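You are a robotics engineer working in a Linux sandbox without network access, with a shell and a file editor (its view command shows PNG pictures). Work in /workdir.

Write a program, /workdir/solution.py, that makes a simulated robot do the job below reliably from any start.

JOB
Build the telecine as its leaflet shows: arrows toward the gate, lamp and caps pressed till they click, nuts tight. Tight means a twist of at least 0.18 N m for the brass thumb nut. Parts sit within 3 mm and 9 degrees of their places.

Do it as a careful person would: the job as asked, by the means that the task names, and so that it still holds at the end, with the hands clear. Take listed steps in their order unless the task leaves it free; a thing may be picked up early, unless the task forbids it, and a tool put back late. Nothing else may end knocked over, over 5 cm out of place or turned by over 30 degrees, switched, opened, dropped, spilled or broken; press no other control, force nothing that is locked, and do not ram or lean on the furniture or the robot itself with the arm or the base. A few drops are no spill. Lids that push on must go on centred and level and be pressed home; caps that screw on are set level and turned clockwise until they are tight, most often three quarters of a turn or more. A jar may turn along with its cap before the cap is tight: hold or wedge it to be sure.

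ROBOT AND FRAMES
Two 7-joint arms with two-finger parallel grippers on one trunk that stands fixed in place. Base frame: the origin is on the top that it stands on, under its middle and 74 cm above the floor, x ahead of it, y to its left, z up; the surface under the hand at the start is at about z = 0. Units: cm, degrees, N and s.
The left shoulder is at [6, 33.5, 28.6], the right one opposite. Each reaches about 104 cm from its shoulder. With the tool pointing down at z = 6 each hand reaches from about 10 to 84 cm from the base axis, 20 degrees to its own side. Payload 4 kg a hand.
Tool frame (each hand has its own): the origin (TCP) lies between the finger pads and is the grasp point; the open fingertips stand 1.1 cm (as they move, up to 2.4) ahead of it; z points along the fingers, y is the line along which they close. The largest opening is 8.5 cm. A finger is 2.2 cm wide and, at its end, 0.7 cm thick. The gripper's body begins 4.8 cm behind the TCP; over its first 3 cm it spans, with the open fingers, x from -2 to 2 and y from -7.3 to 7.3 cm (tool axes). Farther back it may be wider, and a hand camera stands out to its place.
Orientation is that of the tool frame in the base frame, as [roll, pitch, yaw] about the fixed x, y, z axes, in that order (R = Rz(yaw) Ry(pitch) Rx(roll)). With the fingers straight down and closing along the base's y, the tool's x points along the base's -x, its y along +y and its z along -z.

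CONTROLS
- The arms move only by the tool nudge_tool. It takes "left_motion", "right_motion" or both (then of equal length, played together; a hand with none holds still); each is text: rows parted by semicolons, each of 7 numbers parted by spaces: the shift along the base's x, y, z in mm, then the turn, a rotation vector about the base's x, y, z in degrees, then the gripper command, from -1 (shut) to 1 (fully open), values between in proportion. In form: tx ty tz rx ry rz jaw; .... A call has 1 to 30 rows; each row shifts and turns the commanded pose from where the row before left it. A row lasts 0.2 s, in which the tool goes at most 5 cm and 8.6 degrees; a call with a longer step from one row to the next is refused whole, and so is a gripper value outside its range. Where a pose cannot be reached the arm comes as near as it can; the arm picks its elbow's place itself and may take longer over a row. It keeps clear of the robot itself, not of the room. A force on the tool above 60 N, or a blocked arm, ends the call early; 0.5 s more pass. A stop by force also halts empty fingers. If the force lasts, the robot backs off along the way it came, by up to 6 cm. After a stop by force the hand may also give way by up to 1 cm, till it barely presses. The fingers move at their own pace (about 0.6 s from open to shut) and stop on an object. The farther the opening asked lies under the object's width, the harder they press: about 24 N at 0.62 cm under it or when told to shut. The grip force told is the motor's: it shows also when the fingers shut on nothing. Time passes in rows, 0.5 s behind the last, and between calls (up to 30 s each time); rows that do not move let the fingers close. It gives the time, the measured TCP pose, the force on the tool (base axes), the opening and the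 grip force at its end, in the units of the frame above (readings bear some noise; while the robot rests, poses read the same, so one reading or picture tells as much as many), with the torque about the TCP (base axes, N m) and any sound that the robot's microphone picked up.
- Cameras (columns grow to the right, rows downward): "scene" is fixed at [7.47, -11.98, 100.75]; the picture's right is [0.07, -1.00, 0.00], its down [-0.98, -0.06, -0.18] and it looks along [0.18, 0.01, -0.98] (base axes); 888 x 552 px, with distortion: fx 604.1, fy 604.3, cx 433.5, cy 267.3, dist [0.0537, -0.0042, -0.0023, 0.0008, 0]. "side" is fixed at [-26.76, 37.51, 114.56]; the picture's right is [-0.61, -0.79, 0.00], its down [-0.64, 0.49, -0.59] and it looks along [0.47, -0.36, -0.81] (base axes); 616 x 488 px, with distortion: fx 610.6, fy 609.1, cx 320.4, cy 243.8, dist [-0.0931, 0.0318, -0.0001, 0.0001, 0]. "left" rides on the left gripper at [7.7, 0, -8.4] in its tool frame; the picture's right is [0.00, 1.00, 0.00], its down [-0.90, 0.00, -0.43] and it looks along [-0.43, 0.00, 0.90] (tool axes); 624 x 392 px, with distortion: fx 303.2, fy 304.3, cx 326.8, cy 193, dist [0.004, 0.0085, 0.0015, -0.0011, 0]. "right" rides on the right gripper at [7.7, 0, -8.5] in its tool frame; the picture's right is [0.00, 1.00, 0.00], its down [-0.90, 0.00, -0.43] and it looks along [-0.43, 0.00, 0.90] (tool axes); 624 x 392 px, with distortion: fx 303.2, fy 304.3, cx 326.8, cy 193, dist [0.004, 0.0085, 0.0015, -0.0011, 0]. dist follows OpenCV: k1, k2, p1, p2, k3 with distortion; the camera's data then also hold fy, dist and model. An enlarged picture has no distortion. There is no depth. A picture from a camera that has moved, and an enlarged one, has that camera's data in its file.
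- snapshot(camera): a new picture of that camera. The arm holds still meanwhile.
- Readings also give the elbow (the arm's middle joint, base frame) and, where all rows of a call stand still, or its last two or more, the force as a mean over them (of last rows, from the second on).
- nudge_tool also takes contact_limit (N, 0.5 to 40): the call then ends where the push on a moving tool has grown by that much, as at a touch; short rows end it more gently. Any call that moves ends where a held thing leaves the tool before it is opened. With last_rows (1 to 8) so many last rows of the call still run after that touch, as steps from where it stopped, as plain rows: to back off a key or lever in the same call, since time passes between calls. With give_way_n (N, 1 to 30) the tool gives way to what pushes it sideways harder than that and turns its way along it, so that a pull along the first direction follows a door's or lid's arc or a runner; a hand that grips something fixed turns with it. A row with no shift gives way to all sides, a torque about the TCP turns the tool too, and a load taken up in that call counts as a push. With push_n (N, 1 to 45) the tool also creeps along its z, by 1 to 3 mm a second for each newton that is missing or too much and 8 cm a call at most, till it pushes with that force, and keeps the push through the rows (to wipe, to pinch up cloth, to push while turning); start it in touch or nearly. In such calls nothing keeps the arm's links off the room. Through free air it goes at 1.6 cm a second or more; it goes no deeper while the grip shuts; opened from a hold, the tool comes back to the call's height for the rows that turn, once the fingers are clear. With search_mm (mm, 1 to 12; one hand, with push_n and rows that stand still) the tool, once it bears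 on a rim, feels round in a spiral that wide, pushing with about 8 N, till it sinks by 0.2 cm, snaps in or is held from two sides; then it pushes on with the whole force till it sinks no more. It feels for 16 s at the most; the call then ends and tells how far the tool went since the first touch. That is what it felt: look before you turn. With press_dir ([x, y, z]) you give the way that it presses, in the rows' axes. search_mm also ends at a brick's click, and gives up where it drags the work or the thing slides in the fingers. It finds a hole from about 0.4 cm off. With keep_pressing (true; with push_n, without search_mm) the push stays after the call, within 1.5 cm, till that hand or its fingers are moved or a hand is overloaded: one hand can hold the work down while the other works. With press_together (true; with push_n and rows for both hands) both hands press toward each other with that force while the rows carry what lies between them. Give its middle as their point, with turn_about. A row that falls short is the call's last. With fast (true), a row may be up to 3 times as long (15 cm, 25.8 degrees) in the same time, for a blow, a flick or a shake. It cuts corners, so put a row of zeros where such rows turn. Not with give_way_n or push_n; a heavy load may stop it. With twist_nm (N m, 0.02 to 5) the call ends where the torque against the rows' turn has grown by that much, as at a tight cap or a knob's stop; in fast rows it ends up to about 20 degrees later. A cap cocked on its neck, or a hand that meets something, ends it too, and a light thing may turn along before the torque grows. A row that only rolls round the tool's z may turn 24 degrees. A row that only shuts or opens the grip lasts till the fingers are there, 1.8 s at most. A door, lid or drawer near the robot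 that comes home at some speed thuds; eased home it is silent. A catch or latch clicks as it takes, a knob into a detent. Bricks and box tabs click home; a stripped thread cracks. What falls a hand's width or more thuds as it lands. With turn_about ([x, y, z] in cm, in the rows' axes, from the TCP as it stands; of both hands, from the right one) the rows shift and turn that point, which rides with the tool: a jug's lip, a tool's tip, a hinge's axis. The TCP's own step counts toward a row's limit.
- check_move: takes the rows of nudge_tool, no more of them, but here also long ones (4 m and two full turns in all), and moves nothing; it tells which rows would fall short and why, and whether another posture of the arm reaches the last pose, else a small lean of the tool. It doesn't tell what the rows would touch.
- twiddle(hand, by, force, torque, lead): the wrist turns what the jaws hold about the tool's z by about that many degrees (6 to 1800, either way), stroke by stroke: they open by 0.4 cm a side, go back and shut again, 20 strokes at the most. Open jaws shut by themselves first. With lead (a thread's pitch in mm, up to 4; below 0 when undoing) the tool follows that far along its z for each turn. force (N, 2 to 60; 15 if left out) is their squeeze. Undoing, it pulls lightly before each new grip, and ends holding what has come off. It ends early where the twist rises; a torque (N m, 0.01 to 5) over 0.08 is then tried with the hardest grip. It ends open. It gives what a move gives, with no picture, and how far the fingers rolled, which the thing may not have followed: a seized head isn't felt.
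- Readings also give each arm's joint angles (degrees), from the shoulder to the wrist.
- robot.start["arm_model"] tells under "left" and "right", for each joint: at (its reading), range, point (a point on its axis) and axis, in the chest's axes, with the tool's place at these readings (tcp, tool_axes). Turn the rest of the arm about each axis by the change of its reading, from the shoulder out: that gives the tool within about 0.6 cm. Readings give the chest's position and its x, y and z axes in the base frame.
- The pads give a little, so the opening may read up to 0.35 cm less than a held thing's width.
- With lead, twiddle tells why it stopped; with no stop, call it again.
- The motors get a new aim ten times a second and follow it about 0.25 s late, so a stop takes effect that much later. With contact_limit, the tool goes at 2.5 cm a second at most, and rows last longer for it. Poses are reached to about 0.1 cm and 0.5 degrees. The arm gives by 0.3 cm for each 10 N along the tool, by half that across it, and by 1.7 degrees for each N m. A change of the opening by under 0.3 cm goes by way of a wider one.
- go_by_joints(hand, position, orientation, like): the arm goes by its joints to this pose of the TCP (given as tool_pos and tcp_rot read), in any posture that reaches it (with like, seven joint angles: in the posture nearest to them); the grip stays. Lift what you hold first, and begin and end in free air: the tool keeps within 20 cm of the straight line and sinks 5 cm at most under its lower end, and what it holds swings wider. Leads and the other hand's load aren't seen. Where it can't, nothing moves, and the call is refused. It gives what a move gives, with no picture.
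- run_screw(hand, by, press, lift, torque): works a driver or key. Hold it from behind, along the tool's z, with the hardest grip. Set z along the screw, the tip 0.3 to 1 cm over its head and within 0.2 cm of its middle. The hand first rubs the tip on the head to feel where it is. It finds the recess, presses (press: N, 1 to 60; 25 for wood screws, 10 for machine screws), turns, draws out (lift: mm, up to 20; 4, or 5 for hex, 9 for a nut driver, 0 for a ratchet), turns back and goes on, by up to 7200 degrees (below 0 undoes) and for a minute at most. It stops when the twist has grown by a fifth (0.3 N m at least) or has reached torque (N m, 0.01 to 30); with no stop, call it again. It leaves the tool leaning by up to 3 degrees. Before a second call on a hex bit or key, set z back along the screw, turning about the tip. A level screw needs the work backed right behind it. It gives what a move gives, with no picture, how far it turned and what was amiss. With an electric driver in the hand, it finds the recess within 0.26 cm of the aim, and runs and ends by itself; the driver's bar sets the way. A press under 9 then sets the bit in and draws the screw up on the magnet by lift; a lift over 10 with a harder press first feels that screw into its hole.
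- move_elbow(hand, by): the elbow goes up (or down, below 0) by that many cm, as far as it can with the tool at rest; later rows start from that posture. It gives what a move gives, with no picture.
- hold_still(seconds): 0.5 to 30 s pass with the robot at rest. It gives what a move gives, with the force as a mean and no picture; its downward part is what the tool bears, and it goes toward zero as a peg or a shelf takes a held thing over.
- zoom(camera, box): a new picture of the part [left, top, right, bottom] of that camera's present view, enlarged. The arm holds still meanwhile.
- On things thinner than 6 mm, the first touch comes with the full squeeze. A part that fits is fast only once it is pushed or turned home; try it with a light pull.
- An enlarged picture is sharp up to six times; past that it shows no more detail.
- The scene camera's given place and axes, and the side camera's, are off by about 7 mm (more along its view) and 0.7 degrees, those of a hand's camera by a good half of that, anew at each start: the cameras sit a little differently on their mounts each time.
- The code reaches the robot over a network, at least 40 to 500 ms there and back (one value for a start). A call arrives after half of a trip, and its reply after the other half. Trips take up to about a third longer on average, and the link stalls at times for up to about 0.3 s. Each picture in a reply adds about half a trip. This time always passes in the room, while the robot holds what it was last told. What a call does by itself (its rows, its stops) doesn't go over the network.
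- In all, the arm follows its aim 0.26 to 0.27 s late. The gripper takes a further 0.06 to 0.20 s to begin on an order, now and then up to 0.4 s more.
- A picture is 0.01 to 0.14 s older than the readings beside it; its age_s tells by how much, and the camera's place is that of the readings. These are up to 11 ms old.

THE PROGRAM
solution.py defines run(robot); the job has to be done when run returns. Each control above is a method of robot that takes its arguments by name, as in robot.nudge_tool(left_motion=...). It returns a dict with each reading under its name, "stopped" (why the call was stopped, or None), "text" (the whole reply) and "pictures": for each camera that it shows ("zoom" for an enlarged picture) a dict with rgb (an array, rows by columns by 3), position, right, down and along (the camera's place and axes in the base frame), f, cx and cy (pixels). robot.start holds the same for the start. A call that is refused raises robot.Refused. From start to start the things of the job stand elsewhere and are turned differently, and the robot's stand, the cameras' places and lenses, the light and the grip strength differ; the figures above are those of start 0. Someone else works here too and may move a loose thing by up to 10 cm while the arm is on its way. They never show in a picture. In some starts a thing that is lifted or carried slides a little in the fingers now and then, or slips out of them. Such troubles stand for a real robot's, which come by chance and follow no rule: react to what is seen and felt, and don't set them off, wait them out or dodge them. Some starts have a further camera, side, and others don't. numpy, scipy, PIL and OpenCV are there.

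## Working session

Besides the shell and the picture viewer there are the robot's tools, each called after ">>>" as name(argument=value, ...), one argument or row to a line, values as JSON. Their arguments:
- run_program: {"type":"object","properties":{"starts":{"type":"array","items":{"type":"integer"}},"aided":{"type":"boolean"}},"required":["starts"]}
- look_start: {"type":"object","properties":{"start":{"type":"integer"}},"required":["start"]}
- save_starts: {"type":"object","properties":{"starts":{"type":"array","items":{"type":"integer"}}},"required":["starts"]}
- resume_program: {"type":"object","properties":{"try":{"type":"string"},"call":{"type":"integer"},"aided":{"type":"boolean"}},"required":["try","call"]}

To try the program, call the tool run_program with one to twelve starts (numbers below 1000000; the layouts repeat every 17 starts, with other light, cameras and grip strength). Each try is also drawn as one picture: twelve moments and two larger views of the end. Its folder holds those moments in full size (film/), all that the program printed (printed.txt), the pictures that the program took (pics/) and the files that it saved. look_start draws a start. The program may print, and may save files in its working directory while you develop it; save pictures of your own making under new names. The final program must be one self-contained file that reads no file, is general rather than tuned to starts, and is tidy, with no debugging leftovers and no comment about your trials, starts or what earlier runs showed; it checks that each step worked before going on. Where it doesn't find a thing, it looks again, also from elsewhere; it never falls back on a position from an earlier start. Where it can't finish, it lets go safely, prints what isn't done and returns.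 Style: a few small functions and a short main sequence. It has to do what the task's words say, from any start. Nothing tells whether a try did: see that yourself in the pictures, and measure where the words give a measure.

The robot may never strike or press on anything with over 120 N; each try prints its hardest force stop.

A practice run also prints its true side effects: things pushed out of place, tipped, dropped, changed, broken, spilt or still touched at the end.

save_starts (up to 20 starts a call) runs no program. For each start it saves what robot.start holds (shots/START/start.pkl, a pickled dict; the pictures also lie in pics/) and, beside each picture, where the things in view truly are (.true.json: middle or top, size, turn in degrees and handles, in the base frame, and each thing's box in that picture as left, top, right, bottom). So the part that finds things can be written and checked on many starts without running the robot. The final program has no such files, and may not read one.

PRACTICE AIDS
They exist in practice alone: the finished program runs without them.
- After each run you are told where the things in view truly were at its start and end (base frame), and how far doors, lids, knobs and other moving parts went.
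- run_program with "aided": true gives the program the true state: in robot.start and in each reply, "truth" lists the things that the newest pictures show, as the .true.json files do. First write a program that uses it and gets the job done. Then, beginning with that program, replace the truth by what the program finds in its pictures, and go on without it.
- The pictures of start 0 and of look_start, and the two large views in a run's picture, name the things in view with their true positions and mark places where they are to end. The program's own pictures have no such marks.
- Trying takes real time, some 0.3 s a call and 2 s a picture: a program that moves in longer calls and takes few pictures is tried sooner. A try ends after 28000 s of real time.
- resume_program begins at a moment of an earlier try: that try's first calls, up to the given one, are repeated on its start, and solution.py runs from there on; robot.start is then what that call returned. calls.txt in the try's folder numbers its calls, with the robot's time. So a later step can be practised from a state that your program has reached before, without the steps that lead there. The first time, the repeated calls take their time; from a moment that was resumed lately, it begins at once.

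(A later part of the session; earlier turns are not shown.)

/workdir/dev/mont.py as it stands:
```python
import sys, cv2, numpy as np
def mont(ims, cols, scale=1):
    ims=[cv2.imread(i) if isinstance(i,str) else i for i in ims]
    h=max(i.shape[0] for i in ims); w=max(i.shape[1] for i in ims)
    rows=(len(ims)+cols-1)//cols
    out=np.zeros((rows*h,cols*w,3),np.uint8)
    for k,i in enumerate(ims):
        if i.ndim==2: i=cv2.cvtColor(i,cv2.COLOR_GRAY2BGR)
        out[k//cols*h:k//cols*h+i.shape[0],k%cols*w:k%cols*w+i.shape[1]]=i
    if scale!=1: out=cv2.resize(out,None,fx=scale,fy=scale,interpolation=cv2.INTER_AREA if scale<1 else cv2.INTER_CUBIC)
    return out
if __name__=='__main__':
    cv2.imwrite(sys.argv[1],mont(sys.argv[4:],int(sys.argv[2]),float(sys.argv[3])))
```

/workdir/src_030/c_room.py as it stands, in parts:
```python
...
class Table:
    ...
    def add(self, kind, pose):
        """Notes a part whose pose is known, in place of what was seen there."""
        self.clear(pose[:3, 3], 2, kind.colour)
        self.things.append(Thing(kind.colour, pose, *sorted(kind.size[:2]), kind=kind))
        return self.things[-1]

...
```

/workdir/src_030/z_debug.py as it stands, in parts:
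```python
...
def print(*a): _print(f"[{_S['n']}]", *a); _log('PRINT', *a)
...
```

```bash
cd /workdir && cat > dev/verify.py <<'EOF'
import sys, numpy as np
# per line: start; base x y yaw; then x y z yaw in the order of the report
ORDER='white orange sprocket white orange sprocket gate lens cap nut cap nut lamp'.split()
SEAT=dict(white=(11.2,-5.4,5.7,0),orange=(9.7,4.2,5.7,0),sprocket=(6.3,-1.8,5.7,90),gate=(0,0,6.2,180),lens=(0,-4.4,5.8,360),cap=(9.7,4.2,7.8,0),nut=(6.3,-1.8,7.6,0),lamp=(0,4.4,5.8,360))
for line in sys.stdin:
    f=[list(map(float,p.split())) for p in line.split(';')]
    (n,),(bx,by,ba)=f[:2]; c,s=np.cos(np.radians(ba)),np.sin(np.radians(ba)); D=[];A=[];sides=set()
    for k,p in zip(ORDER,f[2:],strict=True):
        x,y=(p[0]-bx)*c+(p[1]-by)*s,-(p[0]-bx)*s+(p[1]-by)*c; S=SEAT[k]
        D.append(np.linalg.norm([abs(x)-S[0],y-S[1],p[2]-S[2]])); sides.add((k,x>1))
        if S[3]: A.append(abs((p[3]-ba+S[3]/2)%S[3]-S[3]/2))
    print(int(n),'seats filled',len(sides),'worst %.1f mm, %.0f deg'%(10*max(D),max(A)))
EOF
python3 dev/verify.py <<'EOF'
233;19.3 -55.5 -21;27.8 -64.5 5.7;11.7 -48.2 5.7;24.5 -59.4 5.7 -110;6.9 -56.6 5.7;29.8 -55 5.7;12.7 -54.9 5.7 -111;19.2 -55.5 6.2 159;17.7 -59.7 5.8 -20;29.8 -55 7.8;12.7 -55 7.6;11.7 -48.2 7.8;24.5 -59.4 7.6;20.8 -51.4 5.8 -20
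234;31.5 -3 -90;26.1 -14.2 5.7;35.7 -12.6 5.7;29.6 3.3 5.7 -180;26.1 8.2 5.7;35.7 6.7 5.7;29.7 -9.3 5.7 180;31.5 -3 6.2 90;27.1 -2.9 5.8 -90;35.7 -12.7 7.9;29.7 -9.3 7.6;35.7 6.7 7.8;29.7 3.3 7.6;35.9 -3 5.8 -90
235;25.5 -6.4 -92;20.5 4.9 5.7;30 3.1 5.7;23.9 0 5.7 178;19.8 -17.5 5.7;29.5 -16.2 5.7;23.6 -12.7 5.7 -2;25.6 -6.5 6.2 88;21.2 -6.3 5.8 -92;29.5 -16.2 7.8;23.9 -.1 7.6;30 3.1 7.9;23.6 -12.7 7.6;29.9 -6.6 5.8 -91
236;29.1 -6.1 87;33.9 -17.5 5.7;25.4 3.8 5.7;30.5 -12.4 5.7 87;35.1 4.8 5.7;24.3 -15.5 5.7;31.2 .1 5.7 -90;29 -6.1 6.2 -93;33.5 -6.4 5.8 87;25.4 3.8 7.8;31.2 .1 7.6;24.4 -15.5 7.8;30.5 -12.5 7.6;24.7 -5.8 5.8 87
237;31.5 -3 -90;26.1 8.2 5.7;35.7 6.8 5.7;29.7 3.3 5.7 90;26.1 -14.2 5.7;35.7 -12.7 5.7;29.7 -9.3 5.7 -180;31.5 -3 6.2 90;27.1 -3 5.8 -90;35.7 -12.7 7.8;29.7 -9.3 7.6;35.7 6.7 7.8;29.7 3.3 7.6;35.9 -3 5.8 -90
238;31.5 -13 -90;26.1 -24.2 5.7;35.7 -22.7 5.7;29.7 -6.7 5.7 180;26.1 -1.8 5.7;35.7 -3.3 5.7;29.7 -19.3 5.7 -90;31.5 -13 6.2 90;27.1 -13 5.8 -90;35.7 -3.3 7.8;29.7 -6.7 7.6;35.7 -22.7 7.8;29.7 -19.3 7.6;35.9 -13 5.8 -90
239;30.5 -9 -4;18.9 -13.6 5.7;40.4 -5.4 5.7;36.6 -11.2 5.7 178;41.3 -15.1 5.7;21 -4.1 5.7;24.1 -10.3 5.7 86;30.4 -8.9 6.2 -4;30.2 -13.4 5.8 -4;21.1 -4.1 7.8;36.6 -11.2 7.6;40.4 -5.4 7.9;24.1 -10.4 7.6;30.8 -4.6 5.8 -4
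240;31 -17.5 -90;25.5 -28.7 5.7;35.1 -27.3 5.7;29.2 -23.8 5.7 91;25.7 -6.3 5.7;35.2 -7.8 5.7;29.3 -11.3 5.7 180;31 -17.5 6.2 -90;26.6 -17.5 5.8 -90;35.2 -27.3 7.8;29.2 -11.2 7.6;35.3 -7.8 7.9;29.2 -23.8 7.6;35.4 -17.6 5.8 -90
241;36.1 -16.6 89;41.8 -5.5 5.7;32.1 -6.8 5.7;38.1 -10.3 5.7 -1;41.3 -27.9 5.7;31.7 -26.2 5.7;37.8 -22.9 5.7 179;36.1 -16.6 6.2 89;40.5 -16.7 5.8 88;32.2 -6.8 7.8;37.8 -22.9 7.6;31.7 -26.2 7.8;38.1 -10.3 7.6;31.7 -16.5 5.8 89
242;31.7 -21.8 -86;27.1 -33.4 5.7;36.6 -31.2 5.7;30.4 -28.2 5.7 97;25.5 -11.1 5.7;35.1 -11.8 5.7;29.4 -15.7 5.7 94;31.7 -21.8 6.2 94;27.3 -22.1 5.8 -86;36.6 -31.2 7.8;29.4 -15.6 7.6;35.2 -11.8 7.9;30.4 -28.2 7.6;36.1 -21.5 5.8 -86
243;37.3 -38.8 178;26.2 -33.1 5.7;27.4 -42.7 5.7;31 -36.9 5.7 178;48.7 -33.8 5.7;46.9 -43.3 5.7;43.6 -37.2 5.7 -92;37.2 -38.8 6.2 -2;37.4 -34.4 5.8 178;27.4 -42.7 7.8;43.6 -37.2 7.6;46.8 -43.3 7.8;31 -36.8 7.6;37.1 -43.2 5.8 178
244;20.2 1.9 -92;14.3 -9.1 5.7;24.7 11.4 5.7;18.6 8.3 5.7 -92;15.2 13.3 5.7;23.9 -8 5.7;18.1 -4.4 5.7 177;20.2 1.9 6.2 -92;15.7 2 5.8 -92;23.9 -8 7.8;18.1 -4.3 7.6;24.8 11.4 7.8;18.6 8.3 7.6;24.6 1.7 5.8 -92
EOF
```

```text
233 seats filled 13 worst 1.1 mm, 1 deg
234 seats filled 13 worst 1.0 mm, 0 deg
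235 seats filled 13 worst 1.5 mm, 1 deg
236 seats filled 13 worst 1.2 mm, 3 deg
237 seats filled 13 worst 1.0 mm, 0 deg
238 seats filled 13 worst 0.0 mm, 0 deg
239 seats filled 13 worst 1.5 mm, 2 deg
240 seats filled 13 worst 1.4 mm, 1 deg
241 seats filled 13 worst 1.3 mm, 1 deg
242 seats filled 13 worst 1.2 mm, 3 deg
243 seats filled 13 worst 1.4 mm, 0 deg
244 seats filled 13 worst 1.7 mm, 1 deg
```

>>> run_program(
  starts=[245,246,247,248,249,250,251,252,253,254,258,260],
)

```text
start 245: the program ran to its end; ended at 1187 s after 568 calls; force stops 0; side effects: none; picture: runs/031_start245/film.png
truly, at the start (base frame, cm): telecine base middle [24.4, -15.3, 4.1], turned -13.0 degrees; white guide roller middle [19.2, 3.5, 1.2], turned -131.0 degrees; orange cleaning roller middle [19.3, -31.0, 1.2], turned 105.0 degrees; steel sprocket middle [7.9, 13.5, 1.2], turned 4.0 degrees; white guide roller middle [16.4, 8.7, 1.2], turned 117.0 degrees; orange cleaning roller middle [45.9, -23.0, 1.2], turned 30.0 degrees; steel sprocket middle [21.8, 21.4, 1.2], turned 114.0 degrees; red film gate middle [33.9, 2.2, 2.0], turned 160.0 degrees; green lens block middle [29.5, -29.7, 1.6], turned -37.0 degrees; black roller cap middle [24.6, 5.4, 0.8], turned -81.0 degrees; brass thumb nut middle [43.5, 16.0, 0.7], turned 9.0 degrees; black roller cap middle [47.4, -6.7, 0.8], turned -74.0 degrees; brass thumb nut middle [33.1, 12.2, 0.7], turned 120.0 degrees; blue lamp block middle [40.3, -34.9, 1.6], turned -79.0 degrees; telecine leaflet middle [61.1, -11.5, 13.3], turned -89.0 degrees; black trackball ring middle [42.0, 39.5, 0.9], turned 90.0 degrees
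truly, at the end (base frame, cm): telecine base middle [24.4, -15.3, 4.1], turned -13.0 degrees; white guide roller middle [12.3, -18.1, 5.7], turned -140.0 degrees; orange cleaning roller middle [34.8, -13.4, 5.7], turned 128.0 degrees; steel sprocket middle [17.9, -15.7, 5.7], turned 77.0 degrees; white guide roller middle [34.1, -23.1, 5.7], turned 59.0 degrees; orange cleaning roller middle [15.9, -9.1, 5.7], turned 49.0 degrees; steel sprocket middle [30.2, -18.5, 5.7], turned 77.0 degrees; red film gate middle [24.4, -15.3, 6.2], turned 167.0 degrees; green lens block middle [23.5, -19.7, 5.8], turned -13.0 degrees; black roller cap middle [34.8, -13.4, 7.9], turned -78.0 degrees; brass thumb nut middle [17.9, -15.7, 7.6], turned -67.0 degrees; black roller cap middle [15.9, -9.1, 7.8], turned 33.0 degrees; brass thumb nut middle [30.2, -18.5, 7.6], turned 65.0 degrees; blue lamp block middle [25.4, -11.1, 5.8], turned -12.0 degrees; white trackball ring middle [33.0, 39.5, 0.9], turned 90.0 degrees
truly, parts that move: tripod pan bar turns from -30 (shut) to 30 (open) degrees: 0 at the start, 0 to 0 on the way, 0 at the end
The telecine is built.

start 246: the program ran to its end; ended at 1681 s after 823 calls; force stops 0; side effects: none; picture: runs/031_start246/film.png
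truly, at the start (base frame, cm): telecine base middle [15.9, -3.8, 4.1], turned -90.0 degrees; white guide roller middle [34.5, 11.4, 1.2], turned 136.0 degrees; orange cleaning roller middle [27.9, -20.0, 1.2], turned 78.0 degrees; steel sprocket middle [28.9, 32.1, 1.2], turned -52.0 degrees; white guide roller middle [35.7, 1.2, 1.2], turned -119.0 degrees; orange cleaning roller middle [25.0, -34.1, 1.2], turned -86.0 degrees; steel sprocket middle [17.7, 19.7, 1.2], turned 164.0 degrees; red film gate middle [33.7, 21.0, 2.0], turned -166.0 degrees; green lens block middle [45.4, -28.2, 1.6], turned -116.0 degrees; black roller cap middle [34.7, -4.9, 0.8], turned -122.0 degrees; brass thumb nut middle [29.0, -8.7, 0.7], turned -174.0 degrees; black roller cap middle [43.0, -0.1, 0.8], turned -135.0 degrees; brass thumb nut middle [49.0, 17.8, 0.7], turned 130.0 degrees; blue lamp block middle [38.0, -13.3, 1.6], turned -109.0 degrees; telecine leaflet middle [63.0, -15.4, 13.3], turned -96.0 degrees; grading console leaflet middle [62.9, 61.0, 13.3], turned -90.0 degrees
truly, at the end (base frame, cm): telecine base middle [15.9, -3.8, 4.1], turned -90.0 degrees; white guide roller middle [10.5, -15.0, 5.7], turned 77.0 degrees; orange cleaning roller middle [20.1, -13.5, 5.7], turned 64.0 degrees; steel sprocket middle [14.1, -10.1, 5.7], turned 180.0 degrees; white guide roller middle [10.5, 7.4, 5.7], turned -115.0 degrees; orange cleaning roller middle [20.0, 6.0, 5.7], turned -115.0 degrees; steel sprocket middle [14.1, 2.6, 5.7], turned -180.0 degrees; red film gate middle [15.9, -3.7, 6.2], turned 90.0 degrees; green lens block middle [11.5, -3.8, 5.8], turned -90.0 degrees; black roller cap middle [20.1, 5.9, 7.8], turned -121.0 degrees; brass thumb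 nut middle [14.1, 2.5, 7.6], turned 170.0 degrees; black roller cap middle [20.1, -13.5, 7.8], turned -174.0 degrees; brass thumb nut middle [14.1, -10.1, 7.6], turned 43.0 degrees; blue lamp block middle [20.3, -3.8, 5.8], turned -90.0 degrees; tripod pan bar middle [23.1, -71.2, 37.6], turned to 0.0 degrees (shut -30.0, open 30.0); tripod pan base middle [25.0, -75.0, 32.0], turned to 0.0 degrees (shut -90.0, open 90.0)
truly, parts that move: tripod pan bar turns from -30 (shut) to 30 (open) degrees: 0 at the start, 0 to 0 on the way, 0 at the end; tripod pan base turns from -90 (shut) to 90 (open) degrees: 0 at the start, 0 to 0 on the way, 0 at the end
Setback: the fingers missed the steel sprocket.
Setback: the steel sprocket has slipped out.
Setback: the red film gate has slipped out.
Setback: the left arm found no way.
Setback: the red film gate has slipped out.
Setback: the red film gate has slipped out.
Setback: the red film gate has slipped out.
The telecine is built.

start 247: the program ran to its end; ended at 1172 s after 652 calls; force stops 0; side effects: none; picture: runs/031_start247/film.png
truly, at the start (base frame, cm): telecine base middle [18.8, -0.6, 4.1], turned -83.0 degrees; white guide roller middle [46.2, 15.0, 1.2], turned 104.0 degrees; orange cleaning roller middle [13.9, -23.5, 1.2], turned -170.0 degrees; steel sprocket middle [37.8, 4.7, 1.2], turned 155.0 degrees; white guide roller middle [44.2, 5.8, 1.2], turned 97.0 degrees; orange cleaning roller middle [32.8, -9.4, 1.2], turned -5.0 degrees; steel sprocket middle [22.1, 18.2, 1.2], turned -156.0 degrees; red film gate middle [32.6, 15.1, 2.0], turned -28.0 degrees; green lens block middle [39.4, -10.4, 1.6], turned -16.0 degrees; black roller cap middle [36.4, -20.3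, 0.8], turned -166.0 degrees; brass thumb nut middle [39.1, 17.2, 0.7], turned -75.0 degrees; black roller cap middle [30.9, -33.4, 0.8], turned -141.0 degrees; brass thumb nut middle [31.9, 9.9, 0.7], turned -75.0 degrees; blue lamp block middle [32.7, -2.8, 1.6], turned 28.0 degrees; telecine leaflet middle [61.1, -1.9, 13.3], turned -92.0 degrees; white trackball ring middle [33.0, 39.5, 0.9], turned 90.0 degrees
truly, at the end (base frame, cm): telecine base middle [18.8, -0.6, 4.1], turned -83.0 degrees; white guide roller middle [12.1, 9.8, 5.7], turned 98.0 degrees; orange cleaning roller middle [24.2, -9.7, 5.7], turned -163.0 degrees; steel sprocket middle [17.8, -7.1, 5.7], turned -172.0 degrees; white guide roller middle [14.8, -12.4, 5.7], turned 64.0 degrees; orange cleaning roller middle [21.7, 9.5, 5.7], turned 7.0 degrees; steel sprocket middle [16.2, 5.4, 5.7], turned -83.0 degrees; red film gate middle [18.8, -0.6, 6.2], turned -83.0 degrees; green lens block middle [14.5, -1.2, 5.8], turned -83.0 degrees; black roller cap middle [21.7, 9.5, 7.8], turned -118.0 degrees; brass thumb nut middle [17.8, -7.1, 7.6], turned -149.0 degrees; black roller cap middle [24.2, -9.7, 7.8], turned -95.0 degrees; brass thumb nut middle [16.2, 5.4, 7.6], turned -155.0 degrees; blue lamp block middle [23.1, -0.1, 5.8], turned -83.0 degrees; tripod pan bar middle [23.1, -71.1, 37.6], turned to 0.0 degrees (shut -30.0, open 30.0); tripod pan base middle [25.0, -75.0, 32.0], turned to 0.0 degrees (shut -90.0, open 90.0)
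truly, parts that move: tripod pan bar turns from -30 (shut) to 30 (open) degrees: 0 at the start, 0 to 0 on the way, 0 at the end; tripod pan base turns from -90 (shut) to 90 (open) degrees: 0 at the start, 0 to 0 on the way, 0 at the end
The telecine is built.

start 248: the program ran to its end; ended at 1210 s after 699 calls; force stops 0; side effects: none; picture: runs/031_start248/film.png
truly, at the start (base frame, cm): telecine base middle [29.8, -13.0, 4.1], turned 92.0 degrees; white guide roller middle [46.4, -12.2, 1.2], turned -5.0 degrees; orange cleaning roller middle [44.1, -25.4, 1.2], turned 160.0 degrees; steel sprocket middle [9.1, -2.3, 1.2], turned 6.0 degrees; white guide roller middle [19.1, 10.4, 1.2], turned 97.0 degrees; orange cleaning roller middle [35.4, -45.1, 1.2], turned -140.0 degrees; steel sprocket middle [39.7, 6.0, 1.2], turned 111.0 degrees; red film gate middle [48.3, 6.1, 2.0], turned 2.0 degrees; green lens block middle [46.3, -30.7, 1.6], turned -179.0 degrees; black roller cap middle [38.3, -32.8, 0.8], turned -57.0 degrees; brass thumb nut middle [25.2, 8.1, 0.7], turned 168.0 degrees; black roller cap middle [7.2, -43.8, 0.8], turned -167.0 degrees; brass thumb nut middle [9.5, -13.0, 0.7], turned 19.0 degrees; blue lamp block middle [33.3, -38.2, 1.6], turned -7.0 degrees; telecine leaflet middle [64.1, -11.9, 13.3], turned -87.0 degrees; black trackball ring middle [42.0, 29.5, 0.9], turned 90.0 degrees
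truly, at the end (base frame, cm): telecine base middle [29.8, -13.0, 4.1], turned 92.0 degrees; white guide roller middle [34.8, -1.6, 5.7], turned 17.0 degrees; orange cleaning roller middle [25.9, -22.8, 5.7], turned -120.0 degrees; steel sprocket middle [31.3, -6.6, 5.7], turned 2.0 degrees; white guide roller middle [35.6, -24.1, 5.7], turned 44.0 degrees; orange cleaning roller middle [25.2, -3.5, 5.7], turned -74.0 degrees; steel sprocket middle [31.8, -19.3, 5.7], turned 92.0 degrees; red film gate middle [29.8, -13.1, 6.2], turned -88.0 degrees; green lens block middle [34.2, -12.8, 5.8], turned 92.0 degrees; black roller cap middle [25.9, -22.8, 7.8], turned -38.0 degrees; brass thumb nut middle [31.4, -6.7, 7.6], turned 132.0 degrees; black roller cap middle [25.3, -3.5, 7.8], turned 1.0 degrees; brass thumb nut middle [31.8, -19.2, 7.6], turned 24.0 degrees; blue lamp block middle [25.4, -13.2, 5.8], turned 91.0 degrees; tripod pan bar middle [23.1, -81.1, 37.6], turned to 0.0 degrees (shut -30.0, open 30.0); tripod pan base middle [25.0, -85.0, 32.0], turned to 0.0 degrees (shut -90.0, open 90.0)
truly, parts that move: tripod pan bar turns from -30 (shut) to 30 (open) degrees: 0 at the start, 0 to 0 on the way, 0 at the end; tripod pan base turns from -90 (shut) to 90 (open) degrees: 0 at the start, 0 to 0 on the way, 0 at the end
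Setback: the fingers missed the brass thumb nut.
The telecine is built.

start 249: the program ran to its end; ended at 1306 s after 651 calls; force stops 0; side effects: none; picture: runs/031_start249/film.png
truly, at the start (base frame, cm): telecine base middle [31.5, -3.0, 4.1], turned -90.0 degrees; white guide roller middle [12.2, 2.4, 1.2], turned -158.0 degrees; orange cleaning roller middle [46.0, -2.0, 1.2], turned 118.0 degrees; steel sprocket middle [45.9, 21.7, 1.2], turned -118.0 degrees; white guide roller middle [16.7, 18.5, 1.2], turned 179.0 degrees; orange cleaning roller middle [14.5, -3.8, 1.2], turned 102.0 degrees; steel sprocket middle [25.1, 29.2, 1.2], turned -53.0 degrees; red film gate middle [34.5, 25.1, 2.0], turned 144.0 degrees; green lens block middle [17.7, -29.5, 1.6], turned 79.0 degrees; black roller cap middle [23.9, -23.3, 0.8], turned -61.0 degrees; brass thumb nut middle [29.0, 22.6, 0.7], turned 84.0 degrees; black roller cap middle [28.3, -22.2, 0.8], turned 16.0 degrees; brass thumb nut middle [41.9, 31.1, 0.7], turned -46.0 degrees; blue lamp block middle [15.1, -11.4, 1.6], turned 145.0 degrees; black trackball ring middle [42.0, 39.5, 0.9], turned 90.0 degrees; white trackball ring middle [33.0, 39.5, 0.9], turned 90.0 degrees
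truly, at the end (base frame, cm): telecine base middle [31.5, -3.0, 4.1], turned -90.0 degrees; white guide roller middle [26.1, -14.2, 5.7], turned 177.0 degrees; orange cleaning roller middle [35.6, 6.8, 5.7], turned 137.0 degrees; steel sprocket middle [29.6, 3.4, 5.7], turned 179.0 degrees; white guide roller middle [26.0, 8.2, 5.7], turned 169.0 degrees; orange cleaning roller middle [35.7, -12.6, 5.7], turned 124.0 degrees; steel sprocket middle [29.6, -9.2, 5.7], turned 90.0 degrees; red film gate middle [31.5, -2.9, 6.2], turned 91.0 degrees; green lens block middle [27.0, -3.0, 5.8], turned -90.0 degrees; black roller cap middle [35.6, 6.7, 7.8], turned -29.0 degrees; brass thumb nut middle [29.6, 3.3, 7.6], turned 28.0 degrees; black roller cap middle [35.7, -12.7, 7.8], turned 19.0 degrees; brass thumb nut middle [29.7, -9.3, 7.6], turned -127.0 degrees; blue lamp block middle [35.9, -2.9, 5.8], turned -90.0 degrees; white trackball ring middle [33.0, 39.5, 0.9], turned 90.0 degrees
truly, parts that move: tripod pan bar turns from -30 (shut) to 30 (open) degrees: 0 at the start, 0 to 0 on the way, 0 at the end
Setback: the steel sprocket has slipped out.
The telecine is built.

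start 250: the program ran to its end; ended at 1077 s after 631 calls; force stops 0; side effects: none; picture: runs/031_start250/film.png
truly, at the start (base frame, cm): telecine base middle [19.3, -55.5, 4.1], turned -21.0 degrees; white guide roller middle [38.2, -36.3, 1.2], turned 88.0 degrees; orange cleaning roller middle [21.8, -86.2, 1.2], turned -138.0 degrees; steel sprocket middle [29.9, -29.2, 1.2], turned -33.0 degrees; white guide roller middle [21.3, -33.5, 1.2], turned 11.0 degrees; orange cleaning roller middle [43.0, -82.7, 1.2], turned -12.0 degrees; steel sprocket middle [41.3, -43.5, 1.2], turned -118.0 degrees; red film gate middle [31.4, -38.6, 2.0], turned 105.0 degrees; green lens block middle [42.1, -54.1, 1.6], turned -176.0 degrees; black roller cap middle [36.9, -82.8, 0.8], turned -113.0 degrees; brass thumb nut middle [27.2, -34.6, 0.7], turned 10.0 degrees; black roller cap middle [44.8, -72.7, 0.8], turned -139.0 degrees; brass thumb nut middle [38.8, -28.0, 0.7], turned 121.0 degrees; blue lamp block middle [29.3, -89.8, 1.6], turned 109.0 degrees; grading console leaflet middle [62.9, 1.0, 13.3], turned -90.0 degrees; grading console case middle [31.5, 1.0, 2.3], turned -90.0 degrees
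truly, at the end (base frame, cm): telecine base middle [19.3, -55.5, 4.1], turned -20.0 degrees; white guide roller middle [27.9, -64.5, 5.7], turned 38.0 degrees; orange cleaning roller middle [11.6, -48.1, 5.7], turned -19.0 degrees; steel sprocket middle [12.7, -55.0, 5.7], turned -110.0 degrees; white guide roller middle [6.9, -56.6, 5.7], turned -79.0 degrees; orange cleaning roller middle [29.9, -54.9, 5.7], turned -4.0 degrees; steel sprocket middle [24.5, -59.4, 5.7], turned -111.0 degrees; red film gate middle [19.3, -55.5, 6.2], turned 160.0 degrees; green lens block middle [17.8, -59.6, 5.8], turned -20.0 degrees; black roller cap middle [11.6, -48.1, 7.9], turned -174.0 degrees; brass thumb nut middle [12.7, -55.0, 7.6], turned -66.0 degrees; black roller cap middle [29.8, -55.0, 7.8], turned -137.0 degrees; brass thumb nut middle [24.5, -59.4, 7.6], turned 36.0 degrees; blue lamp block middle [20.8, -51.4, 5.8], turned -20.0 degrees
The telecine is built.

start 251: the program ran to its end; ended at 1183 s after 632 calls; force stops 0; side effects: none; picture: runs/031_start251/film.png
truly, at the start (base frame, cm): telecine base middle [31.5, -3.0, 4.1], turned -90.0 degrees; white guide roller middle [29.3, 28.9, 1.2], turned -12.0 degrees; orange cleaning roller middle [11.8, 1.8, 1.2], turned -159.0 degrees; steel sprocket middle [19.5, 16.2, 1.2], turned -178.0 degrees; white guide roller middle [19.1, 22.9, 1.2], turned 91.0 degrees; orange cleaning roller middle [46.1, 3.8, 1.2], turned -2.0 degrees; steel sprocket middle [44.3, 18.2, 1.2], turned -178.0 degrees; red film gate middle [43.3, -7.8, 2.0], turned 96.0 degrees; green lens block middle [46.0, -19.1, 1.6], turned 12.0 degrees; black roller cap middle [34.3, -31.0, 0.8], turned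 103.0 degrees; brass thumb nut middle [19.1, 6.5, 0.7], turned -175.0 degrees; black roller cap middle [41.8, -23.7, 0.8], turned -31.0 degrees; brass thumb nut middle [35.9, 15.1, 0.7], turned -129.0 degrees; blue lamp block middle [18.3, -11.7, 1.6], turned -83.0 degrees; telecine leaflet middle [64.5, 3.4, 13.3], turned -92.0 degrees; black trackball ring middle [42.0, 39.5, 0.9], turned 90.0 degrees
truly, at the end (base frame, cm): telecine base middle [31.5, -3.0, 4.1], turned -90.0 degrees; white guide roller middle [26.1, -14.2, 5.7], turned -82.0 degrees; orange cleaning roller middle [35.7, -12.7, 5.7], turned 160.0 degrees; steel sprocket middle [29.7, 3.3, 5.7], turned 179.0 degrees; white guide roller middle [26.0, 8.2, 5.7], turned 76.0 degrees; orange cleaning roller middle [35.7, 6.7, 5.7], turned 3.0 degrees; steel sprocket middle [29.7, -9.2, 5.7], turned -180.0 degrees; red film gate middle [31.4, -2.9, 6.2], turned 90.0 degrees; green lens block middle [27.0, -3.0, 5.8], turned -90.0 degrees; black roller cap middle [35.7, 6.7, 7.8], turned -161.0 degrees; brass thumb nut middle [29.7, 3.3, 7.6], turned 168.0 degrees; black roller cap middle [35.7, -12.7, 7.8], turned -19.0 degrees; brass thumb nut middle [29.7, -9.3, 7.6], turned 164.0 degrees; blue lamp block middle [35.9, -3.0, 5.8], turned -90.0 degrees; tripod pan bar middle [23.1, -71.1, 37.6], turned to 0.0 degrees (shut -30.0, open 30.0); white trackball ring middle [33.0, 39.5, 0.9], turned 90.0 degrees
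truly, parts that move: tripod pan bar turns from -30 (shut) to 30 (open) degrees: 0 at the start, 0 to 0 on the way, 0 at the end
Setback: the black roller cap has slipped out.
The telecine is built.

start 252: the program ran to its end; ended at 1411 s after 647 calls; force stops 0; side effects: none; picture: runs/031_start252/film.png
truly, at the start (base frame, cm): telecine base middle [25.5, -6.4, 4.1], turned -92.0 degrees; white guide roller middle [10.5, -11.4, 1.2], turned 154.0 degrees; orange cleaning roller middle [37.1, -38.5, 1.2], turned 120.0 degrees; steel sprocket middle [41.1, 5.0, 1.2], turned 157.0 degrees; white guide roller middle [42.9, -3.9, 1.2], turned 93.0 degrees; orange cleaning roller middle [17.0, -34.4, 1.2], turned 173.0 degrees; steel sprocket middle [10.5, 19.0, 1.2], turned -3.0 degrees; red film gate middle [16.8, 15.3, 2.0], turned 36.0 degrees; green lens block middle [39.4, -13.9, 1.6], turned 171.0 degrees; black roller cap middle [29.1, -28.3, 0.8], turned -40.0 degrees; brass thumb nut middle [38.8, 11.7, 0.7], turned 17.0 degrees; black roller cap middle [5.2, -22.4, 0.8], turned 58.0 degrees; brass thumb nut middle [29.3, 26.2, 0.7], turned -124.0 degrees; blue lamp block middle [24.7, -32.9, 1.6], turned -19.0 degrees; telecine leaflet middle [58.7, -9.3, 13.3], turned -90.0 degrees; black trackball ring middle [37.0, 34.5, 0.9], turned 90.0 degrees
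truly, at the end (base frame, cm): telecine base middle [25.6, -6.4, 4.1], turned -92.0 degrees; white guide roller middle [20.4, 4.9, 5.7], turned 174.0 degrees; orange cleaning roller middle [30.0, 3.2, 5.7], turned 178.0 degrees; steel sprocket middle [23.9, -0.1, 5.7], turned 178.0 degrees; white guide roller middle [19.8, -17.4, 5.7], turned 67.0 degrees; orange cleaning roller middle [29.5, -16.3, 5.7], turned -160.0 degrees; steel sprocket middle [23.5, -12.7, 5.7], turned -2.0 degrees; red film gate middle [25.5, -6.4, 6.2], turned 88.0 degrees; green lens block middle [21.1, -6.3, 5.8], turned -92.0 degrees; black roller cap middle [29.5, -16.2, 7.8], turned -9.0 degrees; brass thumb nut middle [23.9, -0.1, 7.6], turned -3.0 degrees; black roller cap middle [30.0, 3.2, 7.8], turned 49.0 degrees; brass thumb nut middle [23.6, -12.7, 7.6], turned 162.0 degrees; blue lamp block middle [29.9, -6.5, 5.8], turned -92.0 degrees; tripod pan bar middle [18.1, -76.1, 37.6], turned to 0.0 degrees (shut -30.0, open 30.0); grading console leaflet middle [57.8, 56.0, 13.3], turned -90.0 degrees
truly, parts that move: tripod pan bar turns from -30 (shut) to 30 (open) degrees: 0 at the start, 0 to 0 on the way, 0 at the end
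The telecine is built.

start 253: the program ran to its end; ended at 1260 s after 629 calls; force stops 0; side effects: none; picture: runs/031_start253/film.png
truly, at the start (base frame, cm): telecine base middle [29.1, -6.1, 4.1], turned 87.0 degrees; white guide roller middle [30.8, 14.3, 1.2], turned -67.0 degrees; orange cleaning roller middle [16.0, -22.1, 1.2], turned 166.0 degrees; steel sprocket middle [44.5, 9.1, 1.2], turned 120.0 degrees; white guide roller middle [45.0, -1.2, 1.2], turned 17.0 degrees; orange cleaning roller middle [13.5, -14.8, 1.2], turned 111.0 degrees; steel sprocket middle [49.8, 23.3, 1.2], turned -7.0 degrees; red film gate middle [12.2, 7.2, 2.0], turned -136.0 degrees; green lens block middle [19.4, -30.2, 1.6], turned 158.0 degrees; black roller cap middle [41.2, -43.5, 0.8], turned 107.0 degrees; brass thumb nut middle [36.1, 14.2, 0.7], turned 50.0 degrees; black roller cap middle [43.0, -15.6, 0.8], turned -86.0 degrees; brass thumb nut middle [7.1, -6.4, 0.7], turned -166.0 degrees; blue lamp block middle [33.7, -36.9, 1.6], turned -156.0 degrees; telecine leaflet middle [61.0, -7.8, 13.3], turned -96.0 degrees; white trackball ring middle [33.0, 29.5, 0.9], turned 90.0 degrees
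truly, at the end (base frame, cm): telecine base middle [29.1, -6.1, 4.1], turned 87.0 degrees; white guide roller middle [33.9, -17.6, 5.7], turned -99.0 degrees; orange cleaning roller middle [25.4, 3.9, 5.7], turned -178.0 degrees; steel sprocket middle [30.5, -12.4, 5.7], turned 177.0 degrees; white guide roller middle [35.0, 4.8, 5.7], turned 35.0 degrees; orange cleaning roller middle [24.3, -15.5, 5.7], turned 123.0 degrees; steel sprocket middle [31.2, 0.1, 5.7], turned -93.0 degrees; red film gate middle [29.1, -6.1, 6.2], turned -93.0 degrees; green lens block middle [33.4, -6.3, 5.8], turned 87.0 degrees; black roller cap middle [25.4, 3.8, 7.8], turned -178.0 degrees; brass thumb nut middle [30.5, -12.5, 7.6], turned -14.0 degrees; black roller cap middle [24.4, -15.5, 7.8], turned -87.0 degrees; brass thumb nut middle [31.2, 0.1, 7.6], turned -156.0 degrees; blue lamp block middle [24.7, -5.8, 5.8], turned 87.0 degrees; tripod pan bar middle [23.1, -81.1, 37.6], turned to 0.0 degrees (shut -30.0, open 30.0); tripod pan base middle [25.0, -85.0, 32.0], turned to 0.0 degrees (shut -90.0, open 90.0)
truly, parts that move: tripod pan bar turns from -30 (shut) to 30 (open) degrees: 0 at the start, 0 to 0 on the way, 0 at the end; tripod pan base turns from -90 (shut) to 90 (open) degrees: 0 at the start, 0 to 0 on the way, 0 at the end
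Setback: the red film gate has slipped out.
The telecine is built.

start 254: the program ran to its end; ended at 1105 s after 622 calls; force stops 0; side effects: none; picture: runs/031_start254/film.png
truly, at the start (base frame, cm): telecine base middle [31.5, -3.0, 4.1], turned -90.0 degrees; white guide roller middle [44.9, 11.0, 1.2], turned 48.0 degrees; orange cleaning roller middle [44.5, -17.5, 1.2], turned 46.0 degrees; steel sprocket middle [11.5, -2.2, 1.2], turned -77.0 degrees; white guide roller middle [17.1, 17.1, 1.2], turned -11.0 degrees; orange cleaning roller middle [18.8, -14.9, 1.2], turned -178.0 degrees; steel sprocket middle [18.0, -5.1, 1.2], turned -124.0 degrees; red film gate middle [47.0, -8.8, 2.0], turned 15.0 degrees; green lens block middle [39.7, -29.3, 1.6], turned -165.0 degrees; black roller cap middle [31.5, -30.1, 0.8], turned -80.0 degrees; brass thumb nut middle [42.6, 26.2, 0.7], turned 34.0 degrees; black roller cap middle [39.3, -23.9, 0.8], turned 154.0 degrees; brass thumb nut middle [26.3, 14.2, 0.7], turned 69.0 degrees; blue lamp block middle [20.7, -20.7, 1.6], turned 142.0 degrees; telecine leaflet middle [63.4, -8.8, 13.3], turned -96.0 degrees; white trackball ring middle [33.0, 39.5, 0.9], turned 90.0 degrees
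truly, at the end (base frame, cm): telecine base middle [31.5, -3.0, 4.1], turned -90.0 degrees; white guide roller middle [26.1, -14.2, 5.7], turned 16.0 degrees; orange cleaning roller middle [35.7, 6.7, 5.7], turned 82.0 degrees; steel sprocket middle [29.7, 3.3, 5.7], turned -91.0 degrees; white guide roller middle [26.1, 8.2, 5.7], turned -35.0 degrees; orange cleaning roller middle [35.7, -12.7, 5.7], turned -158.0 degrees; steel sprocket middle [29.7, -9.3, 5.7], turned -180.0 degrees; red film gate middle [31.5, -2.9, 6.2], turned 90.0 degrees; green lens block middle [27.1, -3.0, 5.8], turned -91.0 degrees; black roller cap middle [35.7, 6.7, 7.9], turned -35.0 degrees; brass thumb nut middle [29.7, -9.3, 7.6], turned -42.0 degrees; black roller cap middle [35.7, -12.7, 7.8], turned 169.0 degrees; brass thumb nut middle [29.7, 3.3, 7.6], turned 44.0 degrees; blue lamp block middle [35.9, -3.0, 5.8], turned -90.0 degrees; tripod pan bar middle [23.1, -71.1, 37.6], turned to 0.0 degrees (shut -30.0, open 30.0); white trackball ring middle [33.0, 39.5, 0.9], turned 90.0 degrees
truly, parts that move: tripod pan bar turns from -30 (shut) to 30 (open) degrees: 0 at the start, 0 to 0 on the way, 0 at the end
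The telecine is built.

start 258: the program ran to its end; ended at 1394 s after 659 calls; force stops 0; side effects: none; picture: runs/031_start258/film.png
truly, at the start (base frame, cm): telecine base middle [36.1, -16.6, 4.1], turned 89.0 degrees; white guide roller middle [24.6, 19.6, 1.2], turned -130.0 degrees; orange cleaning roller middle [24.5, -43.8, 1.2], turned 43.0 degrees; steel sprocket middle [20.4, 6.4, 1.2], turned 15.0 degrees; white guide roller middle [14.3, 15.6, 1.2], turned -48.0 degrees; orange cleaning roller middle [17.5, -21.1, 1.2], turned -5.0 degrees; steel sprocket middle [19.0, 1.0, 1.2], turned -100.0 degrees; red film gate middle [48.2, -2.7, 2.0], turned 108.0 degrees; green lens block middle [18.8, -46.7, 1.6], turned -5.0 degrees; black roller cap middle [35.3, -33.2, 0.8], turned 8.0 degrees; brass thumb nut middle [11.9, -9.6, 0.7], turned 52.0 degrees; black roller cap middle [20.8, -29.0, 0.8], turned 45.0 degrees; brass thumb nut middle [48.2, 10.8, 0.7], turned -137.0 degrees; blue lamp block middle [5.9, -43.5, 1.6], turned -174.0 degrees; telecine leaflet middle [62.9, -13.6, 13.3], turned -91.0 degrees; black trackball ring middle [42.0, 29.5, 0.9], turned 90.0 degrees
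truly, at the end (base frame, cm): telecine base middle [36.1, -16.6, 4.1], turned 89.0 degrees; white guide roller middle [41.8, -5.6, 5.7], turned -174.0 degrees; orange cleaning roller middle [32.2, -6.8, 5.7], turned 116.0 degrees; steel sprocket middle [38.1, -10.3, 5.7], turned -2.0 degrees; white guide roller middle [41.3, -28.0, 5.7], turned -117.0 degrees; orange cleaning roller middle [31.7, -26.2, 5.7], turned 7.0 degrees; steel sprocket middle [37.8, -22.9, 5.7], turned 179.0 degrees; red film gate middle [36.1, -16.6, 6.2], turned 88.0 degrees; green lens block middle [40.6, -16.8, 5.8], turned 89.0 degrees; black roller cap middle [32.2, -6.8, 7.8], turned 49.0 degrees; brass thumb nut middle [37.8, -23.0, 7.6], turned -24.0 degrees; black roller cap middle [31.7, -26.2, 7.8], turned 49.0 degrees; brass thumb nut middle [38.1, -10.4, 7.6], turned -169.0 degrees; blue lamp block middle [31.7, -16.5, 5.8], turned 89.0 degrees; tripod pan bar middle [23.1, -81.1, 37.6], turned to 0.0 degrees (shut -30.0, open 30.0); tripod pan base middle [25.0, -85.0, 32.0], turned to 0.0 degrees (shut -90.0, open 90.0)
truly, parts that move: tripod pan bar turns from -30 (shut) to 30 (open) degrees: 0 at the start, 0 to 0 on the way, 0 at the end; tripod pan base turns from -90 (shut) to 90 (open) degrees: 0 at the start, 0 to 0 on the way, 0 at the end
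The telecine is built.

start 260: the program ran to its end; ended at 1215 s after 682 calls; force stops 0; side effects: none; picture: runs/031_start260/film.png
truly, at the start (base frame, cm): telecine base middle [37.3, -38.8, 4.1], turned 178.0 degrees; white guide roller middle [14.4, -27.8, 1.2], turned 25.0 degrees; orange cleaning roller middle [8.5, -42.6, 1.2], turned -168.0 degrees; steel sprocket middle [22.8, -20.0, 1.2], turned -157.0 degrees; white guide roller middle [28.7, -24.8, 1.2], turned 42.0 degrees; orange cleaning roller middle [9.3, -56.0, 1.2], turned 142.0 degrees; steel sprocket middle [12.4, -21.4, 1.2], turned -83.0 degrees; red film gate middle [40.9, 0.1, 2.0], turned -41.0 degrees; green lens block middle [29.5, -59.9, 1.6], turned -79.0 degrees; black roller cap middle [24.4, -65.3, 0.8], turned 160.0 degrees; brass thumb nut middle [42.7, -24.2, 0.7], turned 10.0 degrees; black roller cap middle [14.0, -41.9, 0.8], turned 68.0 degrees; brass thumb nut middle [48.7, -24.5, 0.7], turned -36.0 degrees; blue lamp block middle [47.3, -54.4, 1.6], turned 110.0 degrees; tripod pan bar middle [23.1, -101.1, 37.6], turned to 0.0 degrees (shut -30.0, open 30.0); black trackball ring middle [42.0, 9.5, 0.9], turned 90.0 degrees
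truly, at the end (base frame, cm): telecine base middle [37.3, -38.8, 4.1], turned 178.0 degrees; white guide roller middle [26.2, -33.1, 5.7], turned -25.0 degrees; orange cleaning roller middle [46.8, -43.3, 5.7], turned 15.0 degrees; steel sprocket middle [43.6, -37.2, 5.7], turned 89.0 degrees; white guide roller middle [48.6, -33.7, 5.7], turned -110.0 degrees; orange cleaning roller middle [27.5, -42.7, 5.7], turned -176.0 degrees; steel sprocket middle [31.0, -36.8, 5.7], turned 179.0 degrees; red film gate middle [37.3, -38.8, 6.2], turned -2.0 degrees; green lens block middle [37.4, -34.4, 5.8], turned 178.0 degrees; black roller cap middle [27.4, -42.7, 7.8], turned 162.0 degrees; brass thumb nut middle [43.6, -37.2, 7.6], turned -40.0 degrees; black roller cap middle [46.9, -43.3, 7.9], turned 13.0 degrees; brass thumb nut middle [31.0, -36.8, 7.6], turned -29.0 degrees; blue lamp block middle [37.1, -43.2, 5.8], turned 178.0 degrees; trackball middle [38.5, 52.0, 2.5], turned -90.0 degrees; trackball middle [31.5, 52.0, 2.5], turned -90.0 degrees
truly, parts that move: tripod pan bar turns from -30 (shut) to 30 (open) degrees: 0 at the start, 0 to 0 on the way, 0 at the end
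The telecine is built.
```

```bash
cd /workdir && python3 dev/verify.py <<'EOF'
245;24.4 -15.3 -13;12.3 -18.1 5.7;34.8 -13.4 5.7;17.9 -15.7 5.7 77;34.1 -23.1 5.7;15.9 -9.1 5.7;30.2 -18.5 5.7 77;24.4 -15.3 6.2 167;23.5 -19.7 5.8 -13;34.8 -13.4 7.9;17.9 -15.7 7.6;15.9 -9.1 7.8;30.2 -18.5 7.6;25.4 -11.1 5.8 -12
246;15.9 -3.8 -90;10.5 -15 5.7;20.1 -13.5 5.7;14.1 -10.1 5.7 180;10.5 7.4 5.7;20 6 5.7;14.1 2.6 5.7 -180;15.9 -3.7 6.2 90;11.5 -3.8 5.8 -90;20.1 5.9 7.8;14.1 2.5 7.6;20.1 -13.5 7.8;14.1 -10.1 7.6;20.3 -3.8 5.8 -90
247;18.8 -.6 -83;12.1 9.8 5.7;24.2 -9.7 5.7;17.8 -7.1 5.7 -172;14.8 -12.4 5.7;21.7 9.5 5.7;16.2 5.4 5.7 -83;18.8 -.6 6.2 -83;14.5 -1.2 5.8 -83;21.7 9.5 7.8;17.8 -7.1 7.6;24.2 -9.7 7.8;16.2 5.4 7.6;23.1 -.1 5.8 -83
248;29.8 -13 92;34.8 -1.6 5.7;25.9 -22.8 5.7;31.3 -6.6 5.7 2;35.6 -24.1 5.7;25.2 -3.5 5.7;31.8 -19.3 5.7 92;29.8 -13.1 6.2 -88;34.2 -12.8 5.8 92;25.9 -22.8 7.8;31.4 -6.7 7.6;25.3 -3.5 7.8;31.8 -19.2 7.6;25.4 -13.2 5.8 91
249;31.5 -3 -90;26.1 -14.2 5.7;35.6 6.8 5.7;29.6 3.4 5.7 179;26 8.2 5.7;35.7 -12.6 5.7;29.6 -9.2 5.7 90;31.5 -2.9 6.2 91;27 -3 5.8 -90;35.6 6.7 7.8;29.6 3.3 7.6;35.7 -12.7 7.8;29.7 -9.3 7.6;35.9 -2.9 5.8 -90
250;19.3 -55.5 -20;27.9 -64.5 5.7;11.6 -48.1 5.7;12.7 -55 5.7 -110;6.9 -56.6 5.7;29.9 -54.9 5.7;24.5 -59.4 5.7 -111;19.3 -55.5 6.2 160;17.8 -59.6 5.8 -20;11.6 -48.1 7.9;12.7 -55 7.6;29.8 -55 7.8;24.5 -59.4 7.6;20.8 -51.4 5.8 -20
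251;31.5 -3 -90;26.1 -14.2 5.7;35.7 -12.7 5.7;29.7 3.3 5.7 179;26 8.2 5.7;35.7 6.7 5.7;29.7 -9.2 5.7 -180;31.4 -2.9 6.2 90;27 -3 5.8 -90;35.7 6.7 7.8;29.7 3.3 7.6;35.7 -12.7 7.8;29.7 -9.3 7.6;35.9 -3 5.8 -90
252;25.6 -6.4 -92;20.4 4.9 5.7;30 3.2 5.7;23.9 -.1 5.7 178;19.8 -17.4 5.7;29.5 -16.3 5.7;23.5 -12.7 5.7 -2;25.5 -6.4 6.2 88;21.1 -6.3 5.8 -92;29.5 -16.2 7.8;23.9 -.1 7.6;30 3.2 7.8;23.6 -12.7 7.6;29.9 -6.5 5.8 -92
253;29.1 -6.1 87;33.9 -17.6 5.7;25.4 3.9 5.7;30.5 -12.4 5.7 177;35 4.8 5.7;24.3 -15.5 5.7;31.2 .1 5.7 -93;29.1 -6.1 6.2 -93;33.4 -6.3 5.8 87;25.4 3.8 7.8;30.5 -12.5 7.6;24.4 -15.5 7.8;31.2 .1 7.6;24.7 -5.8 5.8 87
254;31.5 -3 -90;26.1 -14.2 5.7;35.7 6.7 5.7;29.7 3.3 5.7 -91;26.1 8.2 5.7;35.7 -12.7 5.7;29.7 -9.3 5.7 -180;31.5 -2.9 6.2 90;27.1 -3 5.8 -91;35.7 6.7 7.9;29.7 -9.3 7.6;35.7 -12.7 7.8;29.7 3.3 7.6;35.9 -3 5.8 -90
258;36.1 -16.6 89;41.8 -5.6 5.7;32.2 -6.8 5.7;38.1 -10.3 5.7 -2;41.3 -28 5.7;31.7 -26.2 5.7;37.8 -22.9 5.7 179;36.1 -16.6 6.2 88;40.6 -16.8 5.8 89;32.2 -6.8 7.8;37.8 -23 7.6;31.7 -26.2 7.8;38.1 -10.4 7.6;31.7 -16.5 5.8 89
260;37.3 -38.8 178;26.2 -33.1 5.7;46.8 -43.3 5.7;43.6 -37.2 5.7 89;48.6 -33.7 5.7;27.5 -42.7 5.7;31 -36.8 5.7 179;37.3 -38.8 6.2 -2;37.4 -34.4 5.8 178;27.4 -42.7 7.8;43.6 -37.2 7.6;46.9 -43.3 7.9;31 -36.8 7.6;37.1 -43.2 5.8 178
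EOF
ls runs/031_start246/film; cat runs/03[01]_*/printed.txt | sort | uniq -c | sort -rn; echo; grep -l "slipped" runs/03[01]_*/printed.txt | wc -l; grep -h "slipped" runs/03[01]_*/printed.txt | wc -l
cat > dev/tmp.py <<'EOF'
import glob,cv2,numpy as np
from mont import mont
out=[]
for f in sorted(glob.glob('runs/031_start246/pics/*_zoom.png')):
    im=cv2.imread(f); h=cv2.cvtColor(im,cv2.COLOR_BGR2HSV)
    red=(((h[...,0]<6)|(h[...,0]>170))&(h[...,1]>120)).mean()
    if red>.04 and int(f.split('/')[-1][:3])<620:
        im=cv2.resize(im,(260,164)); cv2.putText(im,f.split('/')[-1][:3],(3,18),0,.6,(0,255,255),2); out.append(im)
print(len(out)); cv2.imwrite('view/m.png',mont(out[:48],6))
EOF
python3 dev/tmp.py
```

```text
245 seats filled 13 worst 1.4 mm, 1 deg
246 seats filled 13 worst 1.4 mm, 0 deg
247 seats filled 13 worst 1.0 mm, 1 deg
248 seats filled 13 worst 1.0 mm, 1 deg
249 seats filled 13 worst 1.4 mm, 1 deg
250 seats filled 13 worst 1.7 mm, 1 deg
251 seats filled 13 worst 1.4 mm, 1 deg
252 seats filled 13 worst 2.1 mm, 0 deg
253 seats filled 13 worst 1.2 mm, 0 deg
254 seats filled 13 worst 1.0 mm, 1 deg
258 seats filled 13 worst 1.6 mm, 1 deg
260 seats filled 13 worst 1.3 mm, 1 deg
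00_0s.png
01_55s.png
02_103s.png
03_170s.png
04_251s.png
05_488s.png
06_892s.png
07_991s.png
08_1123s.png
09_1303s.png
10_1483s.png
11_1681s.png
     24 The telecine is built.
      5 Setback: the steel sprocket has slipped out.
      5 Setback: the red film gate has slipped out.
      2 Setback: the white guide roller has slipped out.
      2 Setback: the green lens block has slipped out.
      2 Setback: the fingers missed the steel sprocket.
      1 Setback: the orange cleaning roller has shifted in the fingers.
      1 Setback: the left hand cannot look at the deck.
      1 Setback: the left arm found no way.
      1 Setback: the fingers missed the white guide roller.
      1 Setback: the fingers missed the orange cleaning roller.
      1 Setback: the fingers missed the brass thumb nut.
      1 Setback: the brass thumb nut has slipped out.
      1 Setback: the black roller cap has slipped out.

9
16
32
```

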